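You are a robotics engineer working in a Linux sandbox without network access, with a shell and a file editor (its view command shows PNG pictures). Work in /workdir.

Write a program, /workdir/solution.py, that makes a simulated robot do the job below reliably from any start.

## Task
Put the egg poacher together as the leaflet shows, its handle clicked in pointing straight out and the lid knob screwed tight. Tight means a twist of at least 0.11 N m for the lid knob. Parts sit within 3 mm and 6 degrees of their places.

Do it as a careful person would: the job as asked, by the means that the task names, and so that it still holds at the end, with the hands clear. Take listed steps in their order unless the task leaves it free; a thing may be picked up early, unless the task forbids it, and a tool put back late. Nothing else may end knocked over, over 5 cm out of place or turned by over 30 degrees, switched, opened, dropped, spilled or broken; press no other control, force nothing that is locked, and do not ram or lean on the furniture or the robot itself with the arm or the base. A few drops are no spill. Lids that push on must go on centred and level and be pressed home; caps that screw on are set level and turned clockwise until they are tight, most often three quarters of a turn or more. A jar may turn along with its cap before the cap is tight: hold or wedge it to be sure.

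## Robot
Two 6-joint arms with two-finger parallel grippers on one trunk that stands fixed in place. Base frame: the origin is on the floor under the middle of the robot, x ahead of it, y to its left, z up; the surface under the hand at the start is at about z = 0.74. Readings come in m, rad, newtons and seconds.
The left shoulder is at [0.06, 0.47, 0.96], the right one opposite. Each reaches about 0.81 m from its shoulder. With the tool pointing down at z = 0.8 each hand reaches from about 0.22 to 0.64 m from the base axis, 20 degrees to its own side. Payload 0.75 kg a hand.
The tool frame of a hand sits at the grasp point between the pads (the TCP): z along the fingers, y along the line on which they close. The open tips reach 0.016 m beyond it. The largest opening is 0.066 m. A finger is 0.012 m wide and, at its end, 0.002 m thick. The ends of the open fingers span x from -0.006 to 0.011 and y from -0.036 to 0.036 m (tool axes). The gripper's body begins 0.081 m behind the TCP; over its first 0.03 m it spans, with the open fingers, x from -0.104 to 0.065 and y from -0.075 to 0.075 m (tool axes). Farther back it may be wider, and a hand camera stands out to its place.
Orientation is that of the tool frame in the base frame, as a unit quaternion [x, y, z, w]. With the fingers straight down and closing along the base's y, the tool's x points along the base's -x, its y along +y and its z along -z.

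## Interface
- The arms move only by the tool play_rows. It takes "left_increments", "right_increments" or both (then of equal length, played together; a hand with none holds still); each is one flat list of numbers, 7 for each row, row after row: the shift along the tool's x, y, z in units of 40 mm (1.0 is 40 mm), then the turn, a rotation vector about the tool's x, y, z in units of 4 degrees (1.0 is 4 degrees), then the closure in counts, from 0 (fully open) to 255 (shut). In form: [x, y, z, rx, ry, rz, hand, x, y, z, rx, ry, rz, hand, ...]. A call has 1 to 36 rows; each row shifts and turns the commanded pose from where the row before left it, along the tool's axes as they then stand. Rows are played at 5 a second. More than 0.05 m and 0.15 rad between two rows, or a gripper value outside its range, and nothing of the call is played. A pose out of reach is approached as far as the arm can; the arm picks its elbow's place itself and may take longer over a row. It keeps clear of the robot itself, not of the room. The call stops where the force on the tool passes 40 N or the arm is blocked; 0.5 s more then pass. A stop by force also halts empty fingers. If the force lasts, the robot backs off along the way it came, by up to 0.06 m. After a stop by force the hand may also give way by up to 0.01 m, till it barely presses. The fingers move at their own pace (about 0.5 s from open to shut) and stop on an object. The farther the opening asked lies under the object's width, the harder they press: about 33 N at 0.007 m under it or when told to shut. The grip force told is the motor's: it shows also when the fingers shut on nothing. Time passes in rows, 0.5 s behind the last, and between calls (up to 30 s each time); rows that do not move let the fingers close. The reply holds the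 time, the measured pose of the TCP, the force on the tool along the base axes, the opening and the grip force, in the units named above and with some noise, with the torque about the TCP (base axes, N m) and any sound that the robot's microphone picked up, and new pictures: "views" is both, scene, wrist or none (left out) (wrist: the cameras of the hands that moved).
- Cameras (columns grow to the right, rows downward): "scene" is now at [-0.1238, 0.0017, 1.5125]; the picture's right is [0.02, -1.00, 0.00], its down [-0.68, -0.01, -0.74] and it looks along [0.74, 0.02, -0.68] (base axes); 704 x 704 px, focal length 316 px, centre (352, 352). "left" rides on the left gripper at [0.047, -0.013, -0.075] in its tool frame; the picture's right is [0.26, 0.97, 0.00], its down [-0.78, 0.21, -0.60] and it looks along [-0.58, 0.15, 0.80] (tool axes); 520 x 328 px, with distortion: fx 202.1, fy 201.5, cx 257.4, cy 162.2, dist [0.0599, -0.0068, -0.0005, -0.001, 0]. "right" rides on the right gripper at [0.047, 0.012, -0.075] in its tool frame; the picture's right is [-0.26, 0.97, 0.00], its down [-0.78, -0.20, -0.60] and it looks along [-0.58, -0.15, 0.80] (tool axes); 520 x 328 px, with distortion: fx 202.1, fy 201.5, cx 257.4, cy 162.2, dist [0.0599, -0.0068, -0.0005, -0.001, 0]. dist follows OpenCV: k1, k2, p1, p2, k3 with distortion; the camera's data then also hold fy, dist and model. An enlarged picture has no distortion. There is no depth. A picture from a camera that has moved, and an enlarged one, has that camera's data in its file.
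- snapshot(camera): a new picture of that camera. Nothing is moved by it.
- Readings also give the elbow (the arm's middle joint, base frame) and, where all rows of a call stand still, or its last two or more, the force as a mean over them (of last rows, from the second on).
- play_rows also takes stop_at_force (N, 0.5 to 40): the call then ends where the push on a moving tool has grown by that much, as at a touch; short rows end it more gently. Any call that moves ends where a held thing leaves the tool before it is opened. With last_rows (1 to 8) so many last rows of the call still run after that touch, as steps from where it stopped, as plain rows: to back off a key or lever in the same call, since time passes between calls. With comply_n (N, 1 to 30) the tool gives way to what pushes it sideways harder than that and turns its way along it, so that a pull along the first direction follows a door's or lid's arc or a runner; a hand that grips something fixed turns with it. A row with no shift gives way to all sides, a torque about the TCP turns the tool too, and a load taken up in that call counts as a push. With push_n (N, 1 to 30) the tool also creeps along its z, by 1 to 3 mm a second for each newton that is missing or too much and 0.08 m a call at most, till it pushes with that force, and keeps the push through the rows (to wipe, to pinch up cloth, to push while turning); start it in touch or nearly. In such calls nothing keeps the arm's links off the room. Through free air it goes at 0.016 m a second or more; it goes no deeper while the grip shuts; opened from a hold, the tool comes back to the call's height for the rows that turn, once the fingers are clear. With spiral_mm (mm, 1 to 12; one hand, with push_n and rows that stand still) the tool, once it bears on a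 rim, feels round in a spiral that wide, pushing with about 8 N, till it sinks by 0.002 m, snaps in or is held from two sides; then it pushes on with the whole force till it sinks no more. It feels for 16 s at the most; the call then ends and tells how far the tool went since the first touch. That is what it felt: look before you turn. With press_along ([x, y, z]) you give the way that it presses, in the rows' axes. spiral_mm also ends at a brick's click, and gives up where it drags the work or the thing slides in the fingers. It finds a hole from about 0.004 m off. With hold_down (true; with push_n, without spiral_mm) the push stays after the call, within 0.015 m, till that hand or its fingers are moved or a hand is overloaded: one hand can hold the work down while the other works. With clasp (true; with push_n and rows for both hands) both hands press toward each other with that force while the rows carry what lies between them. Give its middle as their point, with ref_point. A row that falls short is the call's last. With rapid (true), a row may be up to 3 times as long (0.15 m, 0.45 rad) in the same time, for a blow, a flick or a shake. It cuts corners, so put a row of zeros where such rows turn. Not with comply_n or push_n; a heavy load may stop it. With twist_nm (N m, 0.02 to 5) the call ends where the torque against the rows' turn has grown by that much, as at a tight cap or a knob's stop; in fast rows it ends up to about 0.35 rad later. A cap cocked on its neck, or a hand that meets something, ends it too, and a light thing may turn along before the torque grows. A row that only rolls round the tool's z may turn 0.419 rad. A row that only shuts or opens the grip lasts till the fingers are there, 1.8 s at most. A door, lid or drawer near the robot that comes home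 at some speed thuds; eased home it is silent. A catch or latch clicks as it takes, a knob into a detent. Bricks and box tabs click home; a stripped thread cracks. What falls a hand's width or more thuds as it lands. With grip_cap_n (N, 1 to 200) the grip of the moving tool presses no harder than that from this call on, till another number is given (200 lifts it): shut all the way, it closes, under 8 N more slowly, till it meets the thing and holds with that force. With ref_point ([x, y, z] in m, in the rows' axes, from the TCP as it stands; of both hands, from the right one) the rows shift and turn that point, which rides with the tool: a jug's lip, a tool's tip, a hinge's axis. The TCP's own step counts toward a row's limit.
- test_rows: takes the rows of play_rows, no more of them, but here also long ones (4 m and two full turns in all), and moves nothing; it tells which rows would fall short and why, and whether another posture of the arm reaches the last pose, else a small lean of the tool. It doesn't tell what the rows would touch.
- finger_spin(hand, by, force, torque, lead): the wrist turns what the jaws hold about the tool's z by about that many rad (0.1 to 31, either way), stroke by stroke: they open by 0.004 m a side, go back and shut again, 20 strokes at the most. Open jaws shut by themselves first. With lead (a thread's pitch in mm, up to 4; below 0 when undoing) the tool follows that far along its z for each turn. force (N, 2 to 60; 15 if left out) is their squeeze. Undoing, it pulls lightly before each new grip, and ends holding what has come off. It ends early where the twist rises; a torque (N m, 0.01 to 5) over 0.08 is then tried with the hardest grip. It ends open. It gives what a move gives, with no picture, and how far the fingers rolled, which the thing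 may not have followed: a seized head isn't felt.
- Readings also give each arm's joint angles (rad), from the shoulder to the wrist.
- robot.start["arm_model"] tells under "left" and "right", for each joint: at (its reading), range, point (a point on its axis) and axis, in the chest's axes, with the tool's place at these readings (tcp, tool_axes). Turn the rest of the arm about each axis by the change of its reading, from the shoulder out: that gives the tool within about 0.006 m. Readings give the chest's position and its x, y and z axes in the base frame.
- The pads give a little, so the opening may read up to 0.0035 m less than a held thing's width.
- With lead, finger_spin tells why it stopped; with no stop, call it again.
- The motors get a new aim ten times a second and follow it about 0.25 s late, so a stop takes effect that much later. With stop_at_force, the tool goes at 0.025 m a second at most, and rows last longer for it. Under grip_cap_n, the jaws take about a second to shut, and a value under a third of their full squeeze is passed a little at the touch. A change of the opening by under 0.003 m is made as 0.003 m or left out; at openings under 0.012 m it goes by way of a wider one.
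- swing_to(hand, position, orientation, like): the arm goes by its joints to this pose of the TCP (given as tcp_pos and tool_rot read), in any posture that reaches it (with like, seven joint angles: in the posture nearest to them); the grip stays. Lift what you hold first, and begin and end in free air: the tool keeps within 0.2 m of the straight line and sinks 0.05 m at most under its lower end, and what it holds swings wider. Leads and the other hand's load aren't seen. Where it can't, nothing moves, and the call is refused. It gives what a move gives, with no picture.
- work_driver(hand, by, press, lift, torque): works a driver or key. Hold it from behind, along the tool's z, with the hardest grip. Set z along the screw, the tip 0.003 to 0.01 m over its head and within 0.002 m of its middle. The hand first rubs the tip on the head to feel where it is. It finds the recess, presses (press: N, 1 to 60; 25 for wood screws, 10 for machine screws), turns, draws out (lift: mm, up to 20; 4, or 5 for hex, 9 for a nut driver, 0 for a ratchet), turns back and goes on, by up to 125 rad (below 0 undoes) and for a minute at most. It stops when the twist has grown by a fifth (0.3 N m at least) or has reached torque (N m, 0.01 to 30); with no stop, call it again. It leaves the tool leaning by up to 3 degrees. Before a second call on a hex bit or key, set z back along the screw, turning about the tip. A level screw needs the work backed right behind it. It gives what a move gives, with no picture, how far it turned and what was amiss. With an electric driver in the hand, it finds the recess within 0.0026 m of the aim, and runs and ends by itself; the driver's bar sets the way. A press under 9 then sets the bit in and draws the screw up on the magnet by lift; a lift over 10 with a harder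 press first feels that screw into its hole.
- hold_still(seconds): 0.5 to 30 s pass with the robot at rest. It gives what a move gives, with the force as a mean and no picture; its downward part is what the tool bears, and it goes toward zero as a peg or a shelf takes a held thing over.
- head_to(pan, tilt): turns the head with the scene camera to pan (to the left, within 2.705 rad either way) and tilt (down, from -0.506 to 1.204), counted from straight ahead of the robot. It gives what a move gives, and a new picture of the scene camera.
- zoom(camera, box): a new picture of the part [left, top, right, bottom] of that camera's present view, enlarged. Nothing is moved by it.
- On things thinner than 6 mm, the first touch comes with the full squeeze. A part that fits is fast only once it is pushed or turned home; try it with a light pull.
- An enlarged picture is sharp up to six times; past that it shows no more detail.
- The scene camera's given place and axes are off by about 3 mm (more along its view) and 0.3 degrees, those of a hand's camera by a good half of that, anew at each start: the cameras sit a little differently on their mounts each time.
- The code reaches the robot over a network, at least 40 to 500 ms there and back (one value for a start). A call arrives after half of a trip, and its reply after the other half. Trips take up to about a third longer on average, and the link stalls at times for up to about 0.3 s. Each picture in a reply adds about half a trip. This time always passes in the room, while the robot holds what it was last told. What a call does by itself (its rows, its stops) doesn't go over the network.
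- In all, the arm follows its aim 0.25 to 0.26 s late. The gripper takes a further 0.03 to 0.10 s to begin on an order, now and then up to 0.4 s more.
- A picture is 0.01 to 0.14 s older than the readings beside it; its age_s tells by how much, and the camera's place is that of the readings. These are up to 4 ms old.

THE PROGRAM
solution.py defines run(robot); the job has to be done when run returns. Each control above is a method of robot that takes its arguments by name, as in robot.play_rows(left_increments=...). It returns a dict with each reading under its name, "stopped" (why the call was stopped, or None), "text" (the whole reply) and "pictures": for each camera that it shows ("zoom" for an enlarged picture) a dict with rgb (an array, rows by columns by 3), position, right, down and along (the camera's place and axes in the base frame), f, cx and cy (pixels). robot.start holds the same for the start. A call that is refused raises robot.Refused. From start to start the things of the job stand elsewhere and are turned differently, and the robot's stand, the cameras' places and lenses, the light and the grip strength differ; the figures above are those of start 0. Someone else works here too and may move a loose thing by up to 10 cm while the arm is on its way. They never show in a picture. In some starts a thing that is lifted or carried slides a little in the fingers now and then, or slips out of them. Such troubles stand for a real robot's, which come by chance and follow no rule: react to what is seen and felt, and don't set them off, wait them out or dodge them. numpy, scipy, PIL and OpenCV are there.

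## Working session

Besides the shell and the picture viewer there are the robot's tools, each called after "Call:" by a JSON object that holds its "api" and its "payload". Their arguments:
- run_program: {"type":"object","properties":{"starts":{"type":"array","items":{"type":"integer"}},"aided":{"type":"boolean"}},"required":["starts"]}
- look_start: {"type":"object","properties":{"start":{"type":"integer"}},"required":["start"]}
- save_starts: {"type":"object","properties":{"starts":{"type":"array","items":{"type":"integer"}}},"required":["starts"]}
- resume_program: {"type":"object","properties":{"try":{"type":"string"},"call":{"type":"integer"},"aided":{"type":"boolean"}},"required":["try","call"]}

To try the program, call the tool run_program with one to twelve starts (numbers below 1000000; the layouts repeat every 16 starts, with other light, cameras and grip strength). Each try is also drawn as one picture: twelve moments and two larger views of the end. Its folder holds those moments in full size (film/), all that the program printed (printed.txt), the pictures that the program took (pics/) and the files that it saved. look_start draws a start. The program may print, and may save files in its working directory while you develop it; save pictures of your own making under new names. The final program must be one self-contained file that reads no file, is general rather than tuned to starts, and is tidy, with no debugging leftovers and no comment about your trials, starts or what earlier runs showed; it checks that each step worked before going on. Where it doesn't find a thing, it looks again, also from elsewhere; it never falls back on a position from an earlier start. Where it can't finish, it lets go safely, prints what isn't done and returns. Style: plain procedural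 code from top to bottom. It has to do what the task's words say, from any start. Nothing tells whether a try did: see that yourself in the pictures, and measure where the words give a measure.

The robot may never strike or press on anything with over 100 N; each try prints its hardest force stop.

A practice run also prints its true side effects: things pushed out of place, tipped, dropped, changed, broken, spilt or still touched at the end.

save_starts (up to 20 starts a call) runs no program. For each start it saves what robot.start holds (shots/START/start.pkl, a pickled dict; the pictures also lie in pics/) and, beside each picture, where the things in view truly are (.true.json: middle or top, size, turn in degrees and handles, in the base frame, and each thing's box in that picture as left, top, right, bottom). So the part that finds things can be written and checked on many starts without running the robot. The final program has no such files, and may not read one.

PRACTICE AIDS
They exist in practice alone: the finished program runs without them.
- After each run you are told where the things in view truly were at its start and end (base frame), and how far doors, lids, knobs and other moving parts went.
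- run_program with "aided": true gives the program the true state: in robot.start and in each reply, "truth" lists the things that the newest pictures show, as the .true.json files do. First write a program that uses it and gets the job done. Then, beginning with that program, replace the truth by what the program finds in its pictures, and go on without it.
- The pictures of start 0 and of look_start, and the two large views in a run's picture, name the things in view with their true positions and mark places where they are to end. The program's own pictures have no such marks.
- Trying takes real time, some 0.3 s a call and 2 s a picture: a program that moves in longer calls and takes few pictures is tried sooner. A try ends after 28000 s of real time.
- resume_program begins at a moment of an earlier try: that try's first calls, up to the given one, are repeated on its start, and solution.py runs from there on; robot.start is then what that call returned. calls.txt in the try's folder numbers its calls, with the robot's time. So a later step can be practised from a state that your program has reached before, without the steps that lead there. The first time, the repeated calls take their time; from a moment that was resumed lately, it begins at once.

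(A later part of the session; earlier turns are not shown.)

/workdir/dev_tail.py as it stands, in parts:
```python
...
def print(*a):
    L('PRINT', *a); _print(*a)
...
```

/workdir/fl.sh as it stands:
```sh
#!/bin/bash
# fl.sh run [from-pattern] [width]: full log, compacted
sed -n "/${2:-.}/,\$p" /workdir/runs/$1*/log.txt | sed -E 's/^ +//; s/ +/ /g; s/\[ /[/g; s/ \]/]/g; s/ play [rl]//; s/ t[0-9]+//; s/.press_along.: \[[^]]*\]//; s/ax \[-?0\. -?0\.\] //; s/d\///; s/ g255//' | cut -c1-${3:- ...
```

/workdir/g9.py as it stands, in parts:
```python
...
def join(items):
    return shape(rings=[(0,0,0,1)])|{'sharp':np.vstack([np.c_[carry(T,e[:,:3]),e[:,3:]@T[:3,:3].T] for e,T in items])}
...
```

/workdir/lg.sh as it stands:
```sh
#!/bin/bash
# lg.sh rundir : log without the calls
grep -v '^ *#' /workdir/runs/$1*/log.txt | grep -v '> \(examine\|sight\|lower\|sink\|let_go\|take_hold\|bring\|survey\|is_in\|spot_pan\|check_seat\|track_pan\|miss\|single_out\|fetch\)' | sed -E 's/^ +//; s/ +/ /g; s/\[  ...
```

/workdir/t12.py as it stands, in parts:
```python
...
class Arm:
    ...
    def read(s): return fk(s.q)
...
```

Call:
{"api": "run_program", "payload": {"starts": [0,2,3,7,9,11,12,13,14,15], "aided": true}}

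```text
start 0: the program ran to its end; ended at 1856 s after 1037 calls; force stops 0; side effects: none; picture: runs/025_start0/film.png
truly, at the start (base frame, m): poacher insert middle [0.562, 0.318, 0.766], turned -122.0 degrees; poaching cup middle [0.426, 0.056, 0.774], turned 170.0 degrees; poaching cup middle [0.325, 0.166, 0.762], turned 41.0 degrees; poaching cup middle [0.33, -0.002, 0.762], turned 60.0 degrees; poaching cup middle [0.403, -0.134, 0.774], turned -114.0 degrees; glass poacher lid middle [0.683, -0.492, 0.782], turned -144.0 degrees; lid knob middle [0.373, -0.246, 0.757], turned -115.0 degrees; pan handle middle [0.425, -0.388, 0.775], turned -90.0 degrees; beech pastry board middle [0.55, -0.12, 0.756], turned -90.0 degrees; poacher pan middle [0.59, -0.088, 0.781], turned -90.0 degrees
truly, at the end (base frame, m): poacher insert middle [0.506, -0.248, 0.808], turned 6.0 degrees; poaching cup middle [0.465, -0.216, 0.795], turned 141.0 degrees; poaching cup middle [0.545, -0.281, 0.795], turned -38.0 degrees; poaching cup middle [0.538, -0.208, 0.795], turned 52.0 degrees; poaching cup middle [0.472, -0.289, 0.795], turned -129.0 degrees; glass poacher lid middle [0.506, -0.248, 0.836], turned -154.0 degrees; lid knob middle [0.506, -0.248, 0.872], turned 149.0 degrees; pan handle middle [0.525, -0.431, 0.791], turned -84.0 degrees; pepper pot middle [0.305, -0.805, 0.773], turned -90.0 degrees; salt pot middle [0.305, -0.885, 0.773], turned -90.0 degrees
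Mishap: the right hand does not get down to the handle
Mishap: the handle does not go into its seat
Mishap: the insert is not where it was
Mishap: the insert does not go into its seat
The egg poacher is put together.

start 2: the program ran to its end; ended at 1195 s after 776 calls; force stops 0; side effects: none; picture: runs/025_start2/film.png
truly, at the start (base frame, m): poacher insert middle [0.655, 0.273, 0.766], turned -10.0 degrees; poaching cup middle [0.339, 0.29, 0.762], turned 103.0 degrees; poaching cup middle [0.458, 0.333, 0.766], turned -52.0 degrees; poaching cup middle [0.328, -0.163, 0.762], turned 82.0 degrees; poaching cup middle [0.353, 0.033, 0.762], turned -143.0 degrees; glass poacher lid middle [0.6, -0.44, 0.785], turned -90.0 degrees; lid knob middle [0.505, -0.247, 0.766], turned 117.0 degrees; pan handle middle [0.425, -0.388, 0.775], turned -90.0 degrees; beech pastry board middle [0.55, -0.12, 0.756], turned -90.0 degrees; poacher pan middle [0.59, -0.088, 0.781], turned -90.0 degrees
truly, at the end (base frame, m): poacher insert middle [0.456, -0.157, 0.808], turned -6.0 degrees; poaching cup middle [0.489, -0.197, 0.795], turned -50.0 degrees; poaching cup middle [0.496, -0.124, 0.795], turned 39.0 degrees; poaching cup middle [0.423, -0.117, 0.795], turned 130.0 degrees; poaching cup middle [0.416, -0.19, 0.795], turned -140.0 degrees; glass poacher lid middle [0.457, -0.156, 0.836], turned -79.0 degrees; lid knob middle [0.457, -0.156, 0.872], turned 70.0 degrees; pan handle middle [0.446, -0.341, 0.791], turned -93.0 degrees; pepper pot middle [0.305, -0.805, 0.773], turned -90.0 degrees; salt pot middle [0.305, -0.885, 0.773], turned -90.0 degrees
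The egg poacher is put together.

start 3: the program ran to its end; ended at 1163 s after 732 calls; force stops 1, the hardest at 40 N; side effects: none; picture: runs/025_start3/film.png
truly, at the start (base frame, m): poacher insert middle [0.656, 0.236, 0.766], turned 177.0 degrees; poaching cup middle [0.478, 0.309, 0.774], turned -173.0 degrees; poaching cup middle [0.449, 0.209, 0.774], turned -21.0 degrees; poaching cup middle [0.327, 0.18, 0.762], turned 150.0 degrees; poaching cup middle [0.341, -0.3, 0.762], turned -136.0 degrees; glass poacher lid middle [0.687, -0.49, 0.782], turned -62.0 degrees; lid knob middle [0.352, -0.067, 0.754], turned -166.0 degrees; pan handle middle [0.425, -0.388, 0.775], turned -90.0 degrees; beech pastry board middle [0.55, -0.12, 0.756], turned -90.0 degrees; poacher pan middle [0.59, -0.088, 0.781], turned -90.0 degrees
truly, at the end (base frame, m): poacher insert middle [0.452, -0.181, 0.808], turned 177.0 degrees; poaching cup middle [0.49, -0.146, 0.795], turned 44.0 degrees; poaching cup middle [0.486, -0.219, 0.795], turned -48.0 degrees; poaching cup middle [0.416, -0.143, 0.795], turned 133.0 degrees; poaching cup middle [0.413, -0.216, 0.795], turned -138.0 degrees; glass poacher lid middle [0.453, -0.18, 0.836], turned -37.0 degrees; lid knob middle [0.453, -0.18, 0.872], turned 133.0 degrees; pan handle middle [0.445, -0.365, 0.791], turned -93.0 degrees; pepper pot middle [0.305, -0.805, 0.773], turned -90.0 degrees; salt pot middle [0.305, -0.885, 0.773], turned -90.0 degrees
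Mishap: the right hand has missed the cup 2
Mishap: the right hand was stopped: stopped in row 2 (right hand): the force on the tool passed its limit at 40 N (the readings are from after the stop); the commanded pose is now the measured one
The egg poacher is put together.

start 7: the program ran to its end; ended at 1348 s after 813 calls; force stops 0; side effects: none; picture: runs/025_start7/film.png
truly, at the start (base frame, m): poacher insert middle [0.586, 0.298, 0.766], turned 97.0 degrees; poaching cup middle [0.396, 0.339, 0.774], turned -175.0 degrees; poaching cup middle [0.432, 0.217, 0.774], turned -180.0 degrees; poaching cup middle [0.343, 0.161, 0.762], turned 89.0 degrees; poaching cup middle [0.418, -0.003, 0.774], turned 94.0 degrees; glass poacher lid middle [0.591, -0.427, 0.785], turned -107.0 degrees; lid knob middle [0.362, -0.153, 0.754], turned 22.0 degrees; pan handle middle [0.425, -0.337, 0.775], turned -90.0 degrees; beech pastry board middle [0.55, -0.07, 0.756], turned -90.0 degrees; poacher pan middle [0.59, -0.038, 0.781], turned -90.0 degrees
truly, at the end (base frame, m): poacher insert middle [0.467, -0.101, 0.808], turned 92.0 degrees; poaching cup middle [0.503, -0.063, 0.795], turned 47.0 degrees; poaching cup middle [0.429, -0.066, 0.795], turned 137.0 degrees; poaching cup middle [0.43, -0.139, 0.795], turned -132.0 degrees; poaching cup middle [0.504, -0.137, 0.795], turned -43.0 degrees; glass poacher lid middle [0.465, -0.101, 0.836], turned -105.0 degrees; lid knob middle [0.465, -0.101, 0.872], turned -15.0 degrees; pan handle middle [0.479, -0.285, 0.791], turned -85.0 degrees; pepper pot middle [0.305, -0.755, 0.773], turned -90.0 degrees; salt pot middle [0.305, -0.835, 0.773], turned -90.0 degrees
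The egg poacher is put together.

start 9: the program ran to its end; ended at 1385 s after 805 calls; force stops 0; side effects: none; picture: runs/025_start9/film.png
truly, at the start (base frame, m): poacher insert middle [0.615, 0.231, 0.766], turned -98.0 degrees; poaching cup middle [0.432, 0.215, 0.774], turned 0.0 degrees; poaching cup middle [0.35, 0.184, 0.762], turned -95.0 degrees; poaching cup middle [0.329, 0.027, 0.762], turned -71.0 degrees; poaching cup middle [0.37, -0.136, 0.767], turned -123.0 degrees; glass poacher lid middle [0.567, -0.479, 0.785], turned -7.0 degrees; lid knob middle [0.342, -0.307, 0.754], turned -106.0 degrees; pan handle middle [0.425, -0.438, 0.775], turned -90.0 degrees; beech pastry board middle [0.55, -0.17, 0.756], turned -90.0 degrees; poacher pan middle [0.59, -0.138, 0.781], turned -90.0 degrees
truly, at the end (base frame, m): poacher insert middle [0.444, -0.133, 0.808], turned -92.0 degrees; poaching cup middle [0.481, -0.097, 0.795], turned 39.0 degrees; poaching cup middle [0.408, -0.095, 0.795], turned 133.0 degrees; poaching cup middle [0.479, -0.171, 0.795], turned -47.0 degrees; poaching cup middle [0.407, -0.168, 0.795], turned -137.0 degrees; glass poacher lid middle [0.445, -0.132, 0.836], turned 1.0 degrees; lid knob middle [0.445, -0.132, 0.872], turned 159.0 degrees; pan handle middle [0.44, -0.316, 0.791], turned -91.0 degrees; pepper pot middle [0.305, -0.855, 0.773], turned -90.0 degrees
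Mishap: the insert does not go into its seat
The egg poacher is put together.

start 11: the program ran to its end; ended at 1488 s after 841 calls; force stops 0; side effects: none; picture: runs/025_start11/film.png
truly, at the start (base frame, m): poacher insert middle [0.629, 0.301, 0.766], turned 12.0 degrees; poaching cup middle [0.337, 0.099, 0.762], turned -47.0 degrees; poaching cup middle [0.372, 0.243, 0.767], turned -66.0 degrees; poaching cup middle [0.43, -0.087, 0.774], turned -148.0 degrees; poaching cup middle [0.336, -0.1, 0.762], turned -13.0 degrees; glass poacher lid middle [0.642, -0.448, 0.784], turned 135.0 degrees; lid knob middle [0.342, -0.254, 0.754], turned -112.0 degrees; pan handle middle [0.425, -0.338, 0.775], turned -90.0 degrees; beech pastry board middle [0.55, -0.07, 0.756], turned -90.0 degrees; poacher pan middle [0.59, -0.038, 0.781], turned -90.0 degrees
truly, at the end (base frame, m): poacher insert middle [0.499, -0.15, 0.808], turned -6.0 degrees; poaching cup middle [0.531, -0.191, 0.795], turned -48.0 degrees; poaching cup middle [0.458, -0.183, 0.795], turned -141.0 degrees; poaching cup middle [0.466, -0.11, 0.795], turned 130.0 degrees; poaching cup middle [0.539, -0.118, 0.795], turned 41.0 degrees; glass poacher lid middle [0.5, -0.149, 0.836], turned 160.0 degrees; lid knob middle [0.5, -0.149, 0.875], turned 101.0 degrees; pan handle middle [0.479, -0.333, 0.791], turned -96.0 degrees; pepper pot middle [0.305, -0.755, 0.773], turned -90.0 degrees; salt pot middle [0.305, -0.835, 0.773], turned -90.0 degrees
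Mishap: the right hand was stopped: stopped in row 5 (right hand): the held thing left the tool; the commanded pose is now the measured one
Mishap: the right hand does not get down to the cup 4
Mishap: the right hand does not get down to the cup 4
Mishap: the right hand does not get down to the cup 4
Mishap: the right hand does not get down to the cup 4
The egg poacher is put together.

start 12: the program ran to its end; ended at 1454 s after 929 calls; force stops 0; side effects: none; picture: runs/025_start12/film.png
truly, at the start (base frame, m): poacher insert middle [0.636, 0.251, 0.766], turned 127.0 degrees; poaching cup middle [0.346, 0.03, 0.762], turned -173.0 degrees; poaching cup middle [0.328, 0.199, 0.762], turned -153.0 degrees; poaching cup middle [0.332, -0.077, 0.762], turned 16.0 degrees; poaching cup middle [0.436, 0.152, 0.774], turned 23.0 degrees; glass poacher lid middle [0.679, -0.492, 0.782], turned 41.0 degrees; lid knob middle [0.452, -0.183, 0.766], turned -90.0 degrees; pan handle middle [0.425, -0.388, 0.775], turned -90.0 degrees; beech pastry board middle [0.55, -0.12, 0.756], turned -90.0 degrees; poacher pan middle [0.59, -0.088, 0.781], turned -90.0 degrees
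truly, at the end (base frame, m): poacher insert middle [0.477, -0.192, 0.808], turned 96.0 degrees; poaching cup middle [0.436, -0.16, 0.795], turned 142.0 degrees; poaching cup middle [0.444, -0.233, 0.795], turned -128.0 degrees; poaching cup middle [0.518, -0.224, 0.795], turned -37.0 degrees; poaching cup middle [0.509, -0.151, 0.795], turned 51.0 degrees; glass poacher lid middle [0.478, -0.192, 0.836], turned 61.0 degrees; lid knob middle [0.478, -0.192, 0.872], turned -176.0 degrees; pan handle middle [0.493, -0.376, 0.791], turned -86.0 degrees; pepper pot middle [0.305, -0.805, 0.773], turned -90.0 degrees; salt pot middle [0.305, -0.885, 0.773], turned -90.0 degrees
Mishap: the handle does not go into its seat
The egg poacher is put together.

start 13: the program ran to its end; ended at 1108 s after 712 calls; force stops 0; side effects: none; picture: runs/025_start13/film.png
truly, at the start (base frame, m): poacher insert middle [0.583, 0.272, 0.766], turned 1.0 degrees; poaching cup middle [0.401, 0.29, 0.774], turned 92.0 degrees; poaching cup middle [0.462, 0.084, 0.774], turned -164.0 degrees; poaching cup middle [0.329, 0.0, 0.762], turned 105.0 degrees; poaching cup middle [0.345, -0.314, 0.762], turned -92.0 degrees; glass poacher lid middle [0.605, -0.464, 0.785], turned 101.0 degrees; lid knob middle [0.405, -0.057, 0.766], turned 178.0 degrees; pan handle middle [0.425, -0.388, 0.775], turned -90.0 degrees; beech pastry board middle [0.55, -0.12, 0.756], turned -90.0 degrees; poacher pan middle [0.59, -0.088, 0.781], turned -90.0 degrees
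truly, at the end (base frame, m): poacher insert middle [0.461, -0.174, 0.808], turned 3.0 degrees; poaching cup middle [0.496, -0.135, 0.795], turned 51.0 degrees; poaching cup middle [0.426, -0.212, 0.795], turned -131.0 degrees; poaching cup middle [0.421, -0.14, 0.795], turned 139.0 degrees; poaching cup middle [0.5, -0.209, 0.795], turned -41.0 degrees; glass poacher lid middle [0.459, -0.173, 0.836], turned 90.0 degrees; lid knob middle [0.459, -0.173, 0.872], turned 97.0 degrees; pan handle middle [0.468, -0.358, 0.791], turned -88.0 degrees; pepper pot middle [0.305, -0.805, 0.773], turned -90.0 degrees; salt pot middle [0.305, -0.885, 0.773], turned -90.0 degrees
Mishap: the knob is not where it was
The egg poacher is put together.

start 14: the program ran to its end; ended at 1101 s after 618 calls; force stops 0; side effects: none; picture: runs/025_start14/film.png
truly, at the start (base frame, m): poacher insert middle [0.597, 0.249, 0.766], turned 8.0 degrees; poaching cup middle [0.416, 0.246, 0.774], turned -57.0 degrees; poaching cup middle [0.356, 0.122, 0.762], turned -54.0 degrees; poaching cup middle [0.346, -0.141, 0.762], turned 91.0 degrees; poaching cup middle [0.428, -0.312, 0.774], turned 92.0 degrees; glass poacher lid middle [0.62, -0.571, 0.785], turned 69.0 degrees; lid knob middle [0.343, -0.213, 0.754], turned 162.0 degrees; pan handle middle [0.425, -0.437, 0.775], turned -90.0 degrees; beech pastry board middle [0.55, -0.17, 0.756], turned -90.0 degrees; poacher pan middle [0.59, -0.138, 0.781], turned -90.0 degrees
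truly, at the end (base frame, m): poacher insert middle [0.483, -0.237, 0.808], turned 6.0 degrees; poaching cup middle [0.45, -0.277, 0.795], turned -129.0 degrees; poaching cup middle [0.524, -0.27, 0.795], turned -38.0 degrees; poaching cup middle [0.515, -0.196, 0.795], turned 53.0 degrees; poaching cup middle [0.443, -0.205, 0.795], turned 141.0 degrees; glass poacher lid middle [0.484, -0.236, 0.836], turned 63.0 degrees; lid knob middle [0.484, -0.236, 0.872], turned 115.0 degrees; pan handle middle [0.5, -0.42, 0.791], turned -85.0 degrees; pepper pot middle [0.305, -0.855, 0.773], turned -90.0 degrees
The egg poacher is put together.

start 15: the program ran to its end; ended at 970 s after 665 calls; force stops 0; side effects: none; picture: runs/025_start15/film.png
truly, at the start (base frame, m): poacher insert middle [0.663, 0.245, 0.766], turned -68.0 degrees; poaching cup middle [0.362, 0.3, 0.762], turned 163.0 degrees; poaching cup middle [0.464, 0.119, 0.774], turned -110.0 degrees; poaching cup middle [0.351, -0.13, 0.762], turned -173.0 degrees; poaching cup middle [0.335, 0.152, 0.762], turned -148.0 degrees; glass poacher lid middle [0.607, -0.394, 0.785], turned 0.0 degrees; lid knob middle [0.328, 0.05, 0.754], turned -84.0 degrees; pan handle middle [0.425, -0.388, 0.775], turned -90.0 degrees; beech pastry board middle [0.55, -0.12, 0.756], turned -90.0 degrees; poacher pan middle [0.59, -0.088, 0.781], turned -90.0 degrees
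truly, at the end (base frame, m): poacher insert middle [0.455, -0.176, 0.808], turned -90.0 degrees; poaching cup middle [0.491, -0.139, 0.795], turned 44.0 degrees; poaching cup middle [0.418, -0.212, 0.795], turned -135.0 degrees; poaching cup middle [0.418, -0.14, 0.795], turned 135.0 degrees; poaching cup middle [0.491, -0.212, 0.795], turned -44.0 degrees; glass poacher lid middle [0.456, -0.175, 0.836], turned 4.0 degrees; lid knob middle [0.456, -0.175, 0.872], turned -162.0 degrees; pan handle middle [0.457, -0.359, 0.791], turned -89.0 degrees; pepper pot middle [0.305, -0.805, 0.773], turned -90.0 degrees; salt pot middle [0.305, -0.885, 0.773], turned -90.0 degrees
The egg poacher is put together.
```

```bash
cd /workdir; ./fl.sh 025_start11 'put_on knob' 260 | grep -v '^> \(sight\|lower\|is_in\|single\)' | sed -n '/sink/,$p' | cut -c1-250
```

```text
> sink right 0.0230
#780 n2 d[-0. -0. -2.5] -> [488.9 -159.5 898.6] yaw 24.2 ax [-4.5 -6.5] F[-1. -2.3 1.7] M[-0.14 0.16 0.04] op 40.0 
#781 n2 d[-0. 0. -2.5] -> [489. -159. 897.6] yaw 24.2 ax [-4.3 -6.5] F[-0.6 0.5 2.4] M[-0.12 0.18 0.05] op 40.0 
#782 n2 d[0. 0. -2.5] -> [489.2 -157.9 896.7] yaw 24.1 ax [-4.4 -6.8] F[-3.3 -2.6 3.8] M[-0.07 -0.06 0.02] op 40.0 
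#783 n2 d[-0. -0. -2.5] -> [489.4 -157.4 892.7] yaw 24.2 ax [-4.2 -6.6] F[1.7 1.5 2.9] M[-0.4 0.18 -0.04] op 40.0 
#784 n2 d[0. 0. -2.5] -> [489.7 -157.2 891.9] yaw 24.4 ax [-4.4 -6.8] F[1.7 1.1 8.] M[-0.55 0.08 0.01] op 40.0 
off seat True [0.7 2. 6. 0.4 0.4 0.7]
off seat True [0.7 2. 6. 0.4 0.4 0.7]
> tighten_knob
#785 n17 d[0. 0. 0.] -> [489.4 -156.7 891.6] yaw 10.6 ax [-4.4 -6.6] F[-0.3 -0.1 -2.4] M[-0.12 -0.06 0.] op 40.0 {'push_n': 4, , 'twist_nm': 0.08} stopped in row 3 (right hand): the torque grew by the amount asked; the commanded pose is now the measu
#786 n2 d[-0. 0. 0.2] -> [489.4 -156.7 891.6] yaw 10.6 ax [-4.4 -6.6] F[0. 0. -0.9] M[-0.18 -0.03 -0.01] op 40.0 
#787 n4 d[0. 0. 0.] g39 -> [489.3 -156.6 891.6] yaw 10.6 ax [-4.4 -6.7] F[-0.3 0.8 0.1] M[-0.05 0.05 -0.01] op 56.0 
#788 n12 d[0. 0. 0.] g39 -> [489. -157.1 891.9] yaw 40.5 ax [-4.3 -6.5] F[-1.7 -0.3 -0.9] M[-0.01 -0.03 -0.02] op 56.0 
#789 n4 d[0. 0. 0.] -> [489.3 -157.5 892.1] yaw 40.6 ax [-4.4 -6.6] F[-2.7 -2.4 0.7] M[-0.06 -0.15 -0.01] op 40.3 
#790 n6 d[0. 0. 0.] -> [491.5 -155.9 891.6] yaw 40.6 ax [-5.1 -7.1] F[1. -0.6 13.9] M[-0.14 0.36 0.07] op 40.3 {'push_n': 10, } 
#791 n36 d[0. 0. 0.] -> [490.9 -153.5 890.2] yaw 6.8 ax [-5.7 -7.] F[-1.4 -0.8 11.9] M[-1.25 -0.12 0.13] op 40.3 {'push_n': 10, , 'twist_nm': 0.17} 
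#792 n2 d[0. -0. 5.6] -> [490.7 -153.6 890.3] yaw 6.2 ax [-5.7 -7.] F[-4.7 -2.7 4.5] M[-0.54 -0.45 0.09] op 40.3 
#793 n4 d[0. 0. 0.] g39 -> [489.6 -155. 885.4] yaw 5.4 ax [-4.6 -7.] F[-4.1 -4.2 -0.2] M[0.05 -0.17 -0.01] op 56.3 
#794 n12 d[0. 0. 0.] g39 -> [489.9 -154.6 883.8] yaw 154.6 ax [-4.5 -7.] F[1.3 0.6 0.5] M[-0.01 -0.06 0.01] op 56.3 
#795 n4 d[0. 0. 0.] -> [489. -154.2 883.8] yaw 155.0 ax [-4.5 -7.] F[-3.3 -2.2 0.7] M[0.22 -0.3 0.] op 38.6 
#796 n36 d[0. 0. 0.] -> [494. -152.4 883.2] yaw 76.1 ax [-5.9 -7.5] F[-3.2 -2.3 -0.6] M[0.08 -0.18 -0.04] op 38.1 {'push_n': 4, , 'twist_nm': 0.08} stopped in row 13 (right hand): the torque grew by the amount asked; the commanded pose is now the mea
#797 n2 d[0. 0. 7.] -> [494. -152.4 885.1] yaw 76.1 ax [-5.7 -7.4] F[-2.6 -1.6 -5.8] M[0.29 -0.4 -0.06] op 38.1 
#798 n4 d[0. 0. 0.] g39 -> [494.2 -152.9 885.3] yaw 76.2 ax [-5.7 -7.2] F[2.1 0.9 -1.] M[0.06 -0.01 0.01] op 56.3 
#799 n12 d[0. 0. 0.] g39 -> [493.5 -152.6 886.8] yaw 46.3 ax [-5.5 -7.1] F[2.2 1.4 0.2] M[-0.08 0.07 0.05] op 56.3 
#800 n4 d[0. 0. 0.] -> [494.3 -153.5 887.] yaw 46.3 ax [-5.7 -7.1] F[-0.1 0.5 0.] M[-0.2 -0.29 0.] op 40.0 
#801 n6 d[0. 0. 0.] -> [496.3 -151.8 886.7] yaw 46.2 ax [-6.5 -7.8] F[-1.3 -0.8 14.3] M[-0.33 0.22 0.01] op 40.0 {'push_n': 10, } 
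#802 n36 d[0. 0. 0.] -> [497.9 -153.2 885.] yaw 11.3 ax [-7.3 -7.5] F[-7.4 -6.2 12.3] M[-0.56 -0.02 0.05] op 39.5 {'push_n': 10, , 'twist_nm': 0.17} 
#803 n2 d[0.2 0. 10.8] -> [496. -153.2 885.] yaw 10.6 ax [-6.6 -7.3] F[-5.4 -5.1 -0.1] M[0.13 -0.39 0.02] op 39.5 
#804 n4 d[0. 0. 0.] g39 -> [494.6 -151.4 884.8] yaw 10.5 ax [-6.3 -7.5] F[-1.2 -1. 1.4] M[-0.13 0.12 0.] op 56.3 
#805 n12 d[0. 0. 0.] g39 -> [494.3 -150.6 884.1] yaw 160.2 ax [-6.1 -7.7] F[-2.4 -2.5 0.] M[0.03 -0.03 -0.02] op 56.3 
#806 n4 d[0. 0. 0.] -> [494.9 -151.7 883.5] yaw 160.4 ax [-6.1 -7.5] F[-0.2 -0.8 4.4] M[-0.18 0.24 0.02] op 39.2 
#807 n36 d[0. 0. 0.] -> [495.9 -152. 882.2] yaw 98.0 ax [-6.3 -7.7] F[-1.2 -0.8 2.] M[0.19 -0.13 -0.05] op 38.6 {'push_n': 4, , 'twist_nm': 0.08} stopped in row 11 (right hand): the torque grew by the amount asked; the commanded pose is now the measu
#808 n2 d[0.1 0. 7.] -> [494.7 -153. 883.5] yaw 98.1 ax [-5.7 -7.5] F[-3.3 -2.5 -3.9] M[0.19 -0.2 -0.01] op 38.6 
#809 n4 d[0. 0. 0.] g39 -> [495.1 -153.2 884.9] yaw 98.1 ax [-5.7 -7.3] F[-2.9 -2.6 -1.4] M[0.12 -0.16 0.] op 55.7 
#810 n12 d[0. 0. 0.] g39 -> [496. -152.2 886.3] yaw 38.5 ax [-6.1 -7.4] F[0.3 -0.7 -1.1] M[0.1 -0.09 -0.04] op 55.7 
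#811 n4 d[0. 0. 0.] -> [495.4 -152.5 886.6] yaw 38.7 ax [-5.9 -7.3] F[-3.9 -3. 0.5] M[0.03 -0.34 -0.01] op 39.8 
#812 n6 d[0. 0. 0.] -> [498.3 -150.7 885.9] yaw 38.7 ax [-7. -7.8] F[-2.8 -2.7 15.7] M[-0.59 0.08 -0.03] op 39.8 {'push_n': 10, } 
#813 n36 d[0. 0. 0.] -> [499.7 -151.7 883.8] yaw 3.6 ax [-7.8 -7.8] F[-3.8 -2.8 15.] M[-0.69 0.02 0.1] op 39.2 {'push_n': 10, , 'twist_nm': 0.17} 
#814 n2 d[0.2 0. 11.] -> [497.7 -151.9 884.1] yaw 2.6 ax [-6.9 -7.6] F[-6. -5.5 0.3] M[0.11 -0.35 0.04] op 39.2 
#815 n4 d[0. 0. 0.] g39 -> [496.5 -151. 883.3] yaw 2.6 ax [-6.6 -7.6] F[-5.8 -4.1 -0.1] M[0.12 -0.14 0.02] op 56.0 
#816 n12 d[0. 0. 0.] g39 -> [496.5 -150. 882.9] yaw 152.5 ax [-6.4 -7.7] F[-0.3 0.5 1.1] M[-0.17 0.1 0.01] op 56.0 
#817 n4 d[0. 0. 0.] -> [496.9 -150.7 882.6] yaw 152.3 ax [-6.4 -7.9] F[-2. -1.5 1.8] M[-0.04 -0.12 -0.04] op 38.9 
#818 n36 d[0. 0. 0.] -> [497.6 -150.8 881.2] yaw 77.4 ax [-6.8 -7.5] F[-0.9 -0.4 2.2] M[0.18 -0.35 0.] op 38.6 {'push_n': 4, , 'twist_nm': 0.08} stopped in row 13 (right hand): the torque grew by the amount asked; the commanded pose is now the measur
#819 n2 d[0. 0. 7.] -> [497. -151.7 881.7] yaw 77.9 ax [-6.5 -7.3] F[0.5 0.7 -3.1] M[0.26 -0.54 -0.02] op 38.6 
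#820 n4 d[0. 0. 0.] g39 -> [496. -152.3 881.9] yaw 78.1 ax [-6.4 -7.] F[-1.5 -2. -2.2] M[0.15 -0.12 -0.03] op 55.4 
#821 n12 d[0. 0. 0.] g39 -> [496.4 -151.2 885.3] yaw 48.3 ax [-6.4 -7.3] F[-0.9 -0.7 -0.9] M[-0.07 0.05 0.06] op 55.4 
#822 n4 d[0. 0. 0.] -> [497.2 -150.5 885.5] yaw 48.1 ax [-6.6 -7.3] F[3.7 2.4 0.2] M[-0.17 0.26 0.03] op 39.5 
#823 n6 d[0. 0. 0.] -> [498.4 -149.3 885.2] yaw 48.1 ax [-7. -7.8] F[-4.9 -3.1 13.3] M[-0.14 0.42 0.05] op 39.5 {'push_n': 10, } 
#824 n36 d[0. 0. 0.] -> [500. -148.8 883.5] yaw 13.4 ax [-8.1 -7.9] F[-5.8 -5.4 9.8] M[-0.61 -0.44 0.05] op 38.9 {'push_n': 10, , 'twist_nm': 0.17} 
#825 n2 d[0.2 0.1 11.] -> [497.6 -149.7 883.2] yaw 12.7 ax [-7.2 -7.5] F[-6.7 -4.2 0.2] M[-0.05 -0.42 0.05] op 38.9 
#826 n4 d[0. 0. 0.] g39 -> [497.3 -149.2 883.2] yaw 12.3 ax [-7. -7.8] F[-2. -1.6 -0.6] M[-0.06 -0.05 0.03] op 56.0 
#827 n12 d[0. 0. 0.] g39 -> [498.1 -148.4 883.3] yaw 162.0 ax [-6.9 -7.7] F[-0.5 0. 1.5] M[-0.12 0.11 0.03] op 56.0 
#828 n4 d[0. 0. 0.] -> [498. -148.5 883.] yaw 162.3 ax [-6.9 -7.6] F[0.6 1.1 1.1] M[-0.41 0.11 -0.01] op 38.9 
#829 n36 d[0. 0. 0.] -> [499.5 -148.7 880.2] yaw 67.5 ax [-7.5 -7.6] F[0.5 -0.3 1.6] M[0.46 0.4 0.02] op 38.1 {'push_n': 4, , 'twist_nm': 0.08} stopped in row 16 (right hand): the torque grew by the amount asked; the commanded pose is now the measure
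#830 n2 d[0. 0.1 7.] -> [498.1 -149.5 880.2] yaw 68.9 ax [-6.9 -7.4] F[0.8 -0.1 -4.3] M[0.16 -0.45 -0.02] op 38.1 
#831 n4 d[0. 0. 0.] g39 -> [497.9 -149.6 880.6] yaw 68.9 ax [-6.9 -7.4] F[-0.2 -0.7 -1.5] M[-0.03 -0.06 0.01] op 56.0 
#832 n12 d[0. 0. 0.] g39 -> [498.7 -149.5 884.2] yaw 38.8 ax [-7. -7.3] F[0.2 0.4 0.] M[-0.02 0.02 0.] op 56.0 
#833 n4 d[0. 0. 0.] -> [498.6 -149. 884.3] yaw 38.7 ax [-7. -7.4] F[-3.6 -2.3 -0.3] M[0.11 -0.16 -0.02] op 39.8 
#834 n6 d[0. 0. 0.] -> [500.8 -147.2 884.1] yaw 38.7 ax [-7.7 -7.9] F[-4. -4.6 14.3] M[-0.04 0.42 0.04] op 39.8 {'push_n': 10, } 
#835 n36 d[0. 0. 0.] -> [501.3 -147.4 883.9] yaw 29.8 ax [-8.3 -8.] F[-1.3 -1.1 3.1] M[-0.01 -0.24 -0.01] op 39.5 {'push_n': 10, , 'twist_nm': 0.17} stopped in row 13 (right hand): the torque grew by the amount asked; the commanded pose is now the me
> let_go right
#836 n2 d[0. 0. 5.] -> [500.7 -148. 883.9] yaw 30.1 ax [-8.1 -7.9] F[-2. -0.9 -3.5] M[0.16 -0.36 0.01] op 39.5 
#837 n4 d[0. 0. 0.] g41 -> [500.4 -148.1 886.6] yaw 30.1 ax [-7.8 -7.7] F[-2.1 -1.5 -2.1] M[0.03 -0.08 -0.01] op 55.7 
#838 n9 d[2.2 2.5 67.2] g41 -> [501.1 -147.7 941.3] yaw 30.4 ax [-7.3 -7.6] F[0.6 0.9 -4.3] M[0.07 -0.19 -0.03] op 55.7 
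> survey
STATE 838 real 2208s
#839 n20 d[-381.6 -336.3 112.9] g0 -> [218.2 -580.2 1045.2] yaw -0.0 ax [-5.2 -4.5] F[0.2 0.1 -2.8] M[-0.14 -0.14 -0.06] op 65.5 
> track_pan 
single pan 0.72 [-2.8 -0.8 -0. 0.5]
pan [499.7 -149.9 752.4] yaw -95.9 0.72 
single lid 0.77 [1.2 0.7 0. 2.1]
> check_seat knob
161_sits_knob score 0.75 True [2.9 -0.8 0. -0.4 -0.8 -0.5]
PRINT The egg poacher is put together.
END real 2214s
```

```bash
cd /workdir && ./lg.sh 025_start11 170 | grep -v 'sits_\|^short\|^STATE\|^pan\|single' | sed -E 's/moved .*lean/lean/' | cut -c1-120 | sed -n '1,400p' | awk 'NR<14 || /lean|PRINT|> /' | tail -n 95
```

```text
021_see_handle score 0.85 [426.1 -271.5 763.9] yaw -91.2 lean [1.4 -3.8]
022_see_handle score 0.68 [425.3 -271.3 763.7] yaw -90.4 lean [1.4 -3.8]
> shift insert
> shift cup 1 
028_see_cup1 score 0.83 [332. 93.2 743.3] yaw -49.4 lean [0.4 0.6]
029_see_cup1 score 0.85 [333.3 94.6 743.3] yaw -48.2 lean [1.1 1.8]
> set_down left [298. 132. 740.] yaw -15.0 ax [0. 0.]
> shift insert
034_see_insert score 0.80 [627.5 301. 753.3] yaw 100.7 lean [0.8 1.4]
035_see_insert score 0.82 [628.3 300.8 753.5] yaw 101.0 lean [0.6 1.4]
> set_down left [450. 76. 752.] yaw 90.0 ax [0. 0.]
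> put_on insert
040_see_pan score 0.72 [485.4 -158.1 756.] yaw -83.3 lean [1.3 -4.1]
041_see_pan score 0.69 [486.4 -159.4 756.2] yaw -85.2 lean [1.3 -4.4]
042_see_insert score 0.77 [456.3 73.5 759.4] yaw 89.8 lean [1.1 -4.3]
043_see_insert score 0.78 [455.4 74. 759.8] yaw 89.8 lean [1.1 -4.4]
> put_on cup 3
049_see_insert score 0.70 [477.2 -155.8 798.2] yaw 95.1 lean [1.2 -4.3]
050_see_insert score 0.69 [477.5 -155.2 797.8] yaw 95.2 lean [1.2 -4.3]
051_see_cup3 score 0.83 [306.6 -12.9 745.1] yaw -164.9 lean [1.2 -4.3]
052_see_cup3 score 0.81 [306.3 -12.5 745.3] yaw -165.1 lean [1.2 -4.2]
> put_on cup 1
057_see_insert score 0.76 [484.4 -157.7 798.9] yaw 95.5 lean [0.9 -4.2]
058_see_insert score 0.78 [485.2 -158.2 799.1] yaw 95.5 lean [0.8 -4.1]
059_see_cup1 score 0.81 [301. 134.8 748.9] yaw -14.9 lean [0.7 -4.2]
060_see_cup1 score 0.83 [300.1 135. 749.1] yaw -15.3 lean [0.9 -4.3]
> put_on cup 4
066_see_insert score 0.73 [479. -155.6 796.8] yaw 93.5 lean [0.9 -4.2]
067_see_insert score 0.73 [479.3 -155.1 796.9] yaw 93.5 lean [1. -4.2]
068_see_cup4 score 0.83 [335.2 -98. 742.9] yaw -14.6 lean [1. -4.2]
069_see_cup4 score 0.81 [334.8 -97.8 743.2] yaw -14.7 lean [1.1 -4.]
PRINT Mishap: the right hand was stopped: stopped in row 5 (right hand): the held thing left the tool; the commanded pos
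> clear_hands
> shift cup 2
073_see_cup2 score 0.83 [378.4 242.4 747.6] yaw -59.2 ax [-27.1 -0.1] lean [0.6 1.5]
074_see_cup2 score 0.81 [378.8 242.5 748.3] yaw -63.3 ax [-26.7 1.] lean [0.6 1.5]
> set_down left [298. 4. 740.] yaw -90.0 ax [0. 0.]
> put_on cup 2
080_see_insert score 0.66 [478.1 -153.6 796.9] yaw 93.6 lean [1.4 -4.]
081_see_insert score 0.58 [478.3 -153.6 797.2] yaw 93.6 lean [1.4 -4.]
082_see_cup2 score 0.81 [299. 10. 745.3] yaw -99.8 lean [1.4 -4.]
083_see_cup2 score 0.76 [298.8 9.9 745.2] yaw -100.6 lean [1.4 -4.]
084_see_cup2 score 0.76 [299.3 10.1 745.] yaw -98.7 lean [1.4 -4.1]
> shift cup 4
094_see_cup4 score 0.86 [356.5 -103.8 741.1] yaw -5.8 lean [1.4 -3.9]
095_see_cup4 score 0.76 [357. -103.9 741.3] yaw -5.8 lean [1.4 -4.]
096_see_cup4 score 0.77 [357.2 -103.7 741.4] yaw -6.6 lean [1.3 -4.]
097_see_cup4 score 0.71 [356.8 -103.2 741.7] yaw -6.7 lean [1.5 -3.8]
PRINT Mishap: the right hand does not get down to the cup 4
> clear_hands
> shift cup 4
102_see_cup4 score 0.88 [356.4 -103.6 741.4] yaw -6.4 lean [1.5 -3.7]
103_see_cup4 score 0.77 [356.6 -103.7 741.4] yaw -5.9 lean [1.5 -3.7]
104_see_cup4 score 0.80 [357. -103.4 741.5] yaw -6.8 lean [1.4 -3.6]
105_see_cup4 score 0.75 [356.8 -103. 741.8] yaw -6.9 lean [1.5 -3.6]
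PRINT Mishap: the right hand does not get down to the cup 4
> clear_hands
> find_from_elsewhere cup 4
> put_on cup 4
110_see_insert score 0.75 [486.7 -154. 798.] yaw 85.6 lean [1.1 -4.1]
111_see_insert score 0.73 [487.6 -154. 798.5] yaw 85.7 lean [1. -4.2]
112_see_cup4 score 0.86 [357.1 -103.5 740.8] yaw -6.3 lean [1. -4.2]
113_see_cup4 score 0.80 [357.3 -103.6 741.3] yaw -6.0 lean [1. -4.2]
114_see_cup4 score 0.75 [358.5 -103.9 741.5] yaw -5.9 lean [1. -4.1]
115_see_cup4 score 0.75 [357.5 -103.2 741.5] yaw -5.7 lean [1. -4.1]
PRINT Mishap: the right hand does not get down to the cup 4
> clear_hands
> put_on cup 4
120_see_insert score 0.76 [492.3 -155.8 798.1] yaw 83.7 lean [1. -4.2]
121_see_insert score 0.72 [492.6 -155.5 798.3] yaw 83.7 lean [0.9 -4.2]
122_see_cup4 score 0.87 [357.7 -103.4 740.9] yaw -7.2 lean [0.9 -4.2]
123_see_cup4 score 0.77 [357.5 -103.5 741.2] yaw -7.0 lean [0.9 -4.2]
124_see_cup4 score 0.72 [357.8 -103.5 741.5] yaw -6.6 lean [0.9 -4.2]
125_see_cup4 score 0.75 [357.7 -103.2 741.5] yaw -6.7 lean [0.9 -4.2]
PRINT Mishap: the right hand does not get down to the cup 4
> clear_hands
> put_on cup 4
130_see_insert score 0.75 [493. -156.5 798.2] yaw 84.4 lean [0.9 -4.2]
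131_see_insert score 0.74 [493.3 -156.4 798.2] yaw 84.4 lean [0.9 -4.2]
132_see_cup4 score 0.85 [357.2 -103.4 741.2] yaw -7.4 lean [0.9 -4.2]
133_see_cup4 score 0.76 [357.6 -103.5 741.2] yaw -6.8 lean [0.9 -4.2]
134_see_cup4 score 0.75 [358. -104.2 741.3] yaw -8.9 lean [0.9 -4.2]
> put_on lid
142_see_pan score 0.63 [493.8 -155.8 754.7] yaw -95.8 lean [1. -4.5]
143_see_pan score 0.68 [493.6 -156.1 754.9] yaw -95.7 lean [1.2 -4.5]
144_see_lid score 0.78 [639.9 -449.2 752.5] yaw -0.8 ax [5.1 -5.2] lean [1. -4.4]
145_see_lid score 0.83 [639.5 -448.7 753.] yaw -1.1 ax [5. -5.1] lean [1. -4.4]
> put_on knob
153_see_lid score 0.67 [492.1 -158.1 805.6] yaw 26.1 lean [1.5 -4.3]
154_see_lid score 0.70 [491.8 -157.6 804.8] yaw 24.0 lean [1.7 -3.9]
155_see_knob score 0.72 [338.7 -252.3 742.6] yaw 36.4 lean [1.7 -3.9]
156_see_knob score 0.72 [338.9 -252.5 741.8] yaw 36.9 lean [1.7 -3.9]
157_see_knob score 0.64 [339.4 -252.8 742.2] yaw 36.9 lean [1.7 -3.9]
> tighten_knob
PRINT The egg poacher is put together.
```

```bash
cd /workdir && cat > kn.py <<'E'
import sys,glob,pickle,re
from main import *
for d in sorted(sum([glob.glob(f'runs/{a}*') for a in sys.argv[1:]],[])):
    L=open(d+'/log.txt').read().split('\n'); out=[]; on=False; py=None; tot=0
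    for l in L:
        if 'load_knob' in l: out.append('piv'+re.sub(r' +',' ',l.split('] [')[-1]).strip().split(' ')[1 if l.split('] [')[-1].strip()[0] else 1])
        if 'see_knob' in l: lean=re.sub(r' +',' ',l.split('lean')[-1])
        if '> tighten_knob' in l: on=True; out.append('|'+lean); first=True
        if 'STATE' in l: on=False
        m=re.search(r'-> \[(.*?)\] yaw (\S+) ax \[(.*?)\]',l)
        if m:
            y=float(m.group(2))
            if on and 'twist_nm' in l:
                t=(py-y)%360; t=t-360 if t>330 else t; tot+=t
                if first: out.append('ax('+re.sub(r' +',' ',m.group(3).strip())+')'); p0=np.array(m.group(1).split(),float); first=False
                p1=np.array(m.group(1).split(),float); ax=re.sub(r' +',' ',m.group(3).strip())
                out.append(f"{'T' if '0.17' in l[l.index('twist_nm'):][:18] else ''}{t:.0f}{'*' if 'torque grew' in l else ''}")
            py=y
        if 'sits_knob' in l: out.append('sits'+re.sub(r' +',' ',l.split('score')[1])[:28])
    if tot: print(d[5:],' '.join(out),f'total {tot:.0f} drift {np.round(p1-p0)} ax({ax})')
E
python3 kn.py 024 025
```

```text
024_start1 piv0.5 piv-0.1 | [-0.6 -1.1] ax(0.6 -1.3) 238 239 240 240 239 233* T14* sits 0.66 True [ 0.3 0.2 0. -0.4 total 1444 drift [ 0. -3.  1.] ax(0.7 -1.1)
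024_start10 piv-0.2 piv0.8 | [-1.9 3.7] ax(0. 3.6) 123 240 239 240 239 240 107* T10* T0* T0* 3* T1* T0* T0* 1* T0* T0* T0* 12* T0* sits 0.66 True [ 0.6 -0.1 0. -0. total 1455 drift [2. 0. 3.] ax(-2.7 0.9)
024_start4 piv0.3 piv-0.1 piv-0. | [-1.4 1.4] ax(0.4 1.5) 109 240 240 239 239 240 123* T5* sits 0.78 True [ 0. -0.2 0. -0.4 total 1435 drift [-0. -2. -2.] ax(0.5 1.4)
024_start5 piv0.3 piv-0.4 piv-0. | [-1.6 -1.2] ax(1.6 -0.4) 79 240 240 239 240 239 154* T15* sits 0.76 True [-0.1 0.2 0. -0.3 total 1446 drift [ 2.  1. -2.] ax(0.4 -0.3)
024_start6 piv-0. piv-0. piv0.4 piv0.6 | [ 2.3 -2.1] ax(-1.8 -4.) 97 240 240 240 240 240 128* T10* sits 0.74 True [ 0. -0.2 0. -0.6 total 1434 drift [ 3. -2.  0.] ax(-2.2 -3.6)
024_start8 piv-0.3 piv0.9 piv0.3 | [-2. -2.4] ax(2. -1.) 96 239 239 240 239 240 131* T12* sits 0.73 True [-0. -0. 0. -1. 0 total 1435 drift [ 2.  2. -1.] ax(0.3 -1.2)
025_start0 piv-4.9 piv1.5 | [ 1.4 -2.3] ax(3.4 -3.3) 86 240 239 240 239 239 228* T12* T1* T1* 5* T1* T2* T1* 3* T1* T0* T0* 2* T0* T0* T0* 4* T0* T0* sits 0.71 True [ 0.8 -0.3 0. 0.6 total 1544 drift [6. 6. 0.] ax(-1.7 -5.7)
025_start11 piv0.3 piv5.7 | [ 1.7 -3.9] ax(-4.4 -6.6) 14* T34 79* T35 62* T35 75* T35 95* T9* sits 0.75 True [ 2.9 -0.8 0. -0. total 472 drift [12.  9. -8.] ax(-8.3 -8.)
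025_start12 piv3.8 piv0. piv-0.1 piv-0. piv-0.2 | [-3.5 2.3] ax(1.3 3.) 18 239 239 240 239 239 208* T17* T0* T0* sits 0.75 True [-0. -0.2 0. 0.1  total 1440 drift [-0. -1. -1.] ax(-0.5 2.4)
025_start13 piv0.1 piv0.2 piv0.7 piv-0.1 | [-0.2 -3.1] ax(1.8 -2.5) 145 239 239 240 240 240 83* T15* T0* T0* 12* T0* sits 0.60 True [ 0.4 -0.1 0. -0. total 1454 drift [1. 1. 1.] ax(0.9 -3.2)
025_start14 piv0.4 piv0. piv-0.4 | [ 1.6 -1.8] ax(-1.7 -2.3) 39 240 240 240 239 240 194* T11* sits 0.74 True [ 0.1 -0.3 0. -0. total 1441 drift [3. 0. 2.] ax(-2.5 -2.2)
025_start15 piv0.6 piv-0.4 piv-0.4 | [-2.4 -1.6] ax(2.7 0.4) 93 240 239 240 240 240 152* T8* sits 0.79 True [ 0.6 -0. 0. -0.2 total 1450 drift [1. 2. 3.] ax(1.1 -0.3)
025_start2 piv0.2 piv0.6 piv0. piv-0. | [ 0.3 -2.6] ax(1.2 -2.1) 140 240 240 240 240 239 87* T17* sits 0.77 True [ 0.4 -0.2 0. -0. total 1443 drift [ 2.  0. -3.] ax(1.2 -2.8)
025_start3 piv0.8 piv0. | [ 0.5 -1.4] ax(-0.1 -1.7) 143 239 239 240 240 240 85* T16* sits 0.78 True [ 0.4 -0. 0. -0.3 total 1442 drift [1. 2. 1.] ax(-0.6 -1.9)
025_start7 piv1.1 piv0.3 piv-0.1 piv-0.1 piv0.3 piv0.3 piv1.1 | [-2.7 1.3] ax(-1. 1.7) 70 239 240 239 239 239 156* T14* sits 0.74 True [-0.1 -0.1 0. -1. total 1436 drift [ 0.  1. -0.] ax(-1.7 1.4)
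025_start9 piv-0.1 piv0.6 | [-1. -1.3] ax(0.8 -0.5) 78 240 240 240 240 240 160* T10* sits 0.70 True [ 0.3 -0.2 0. 0.  total 1448 drift [ 2. -2. -1.] ax(0.2 -0.2)
```

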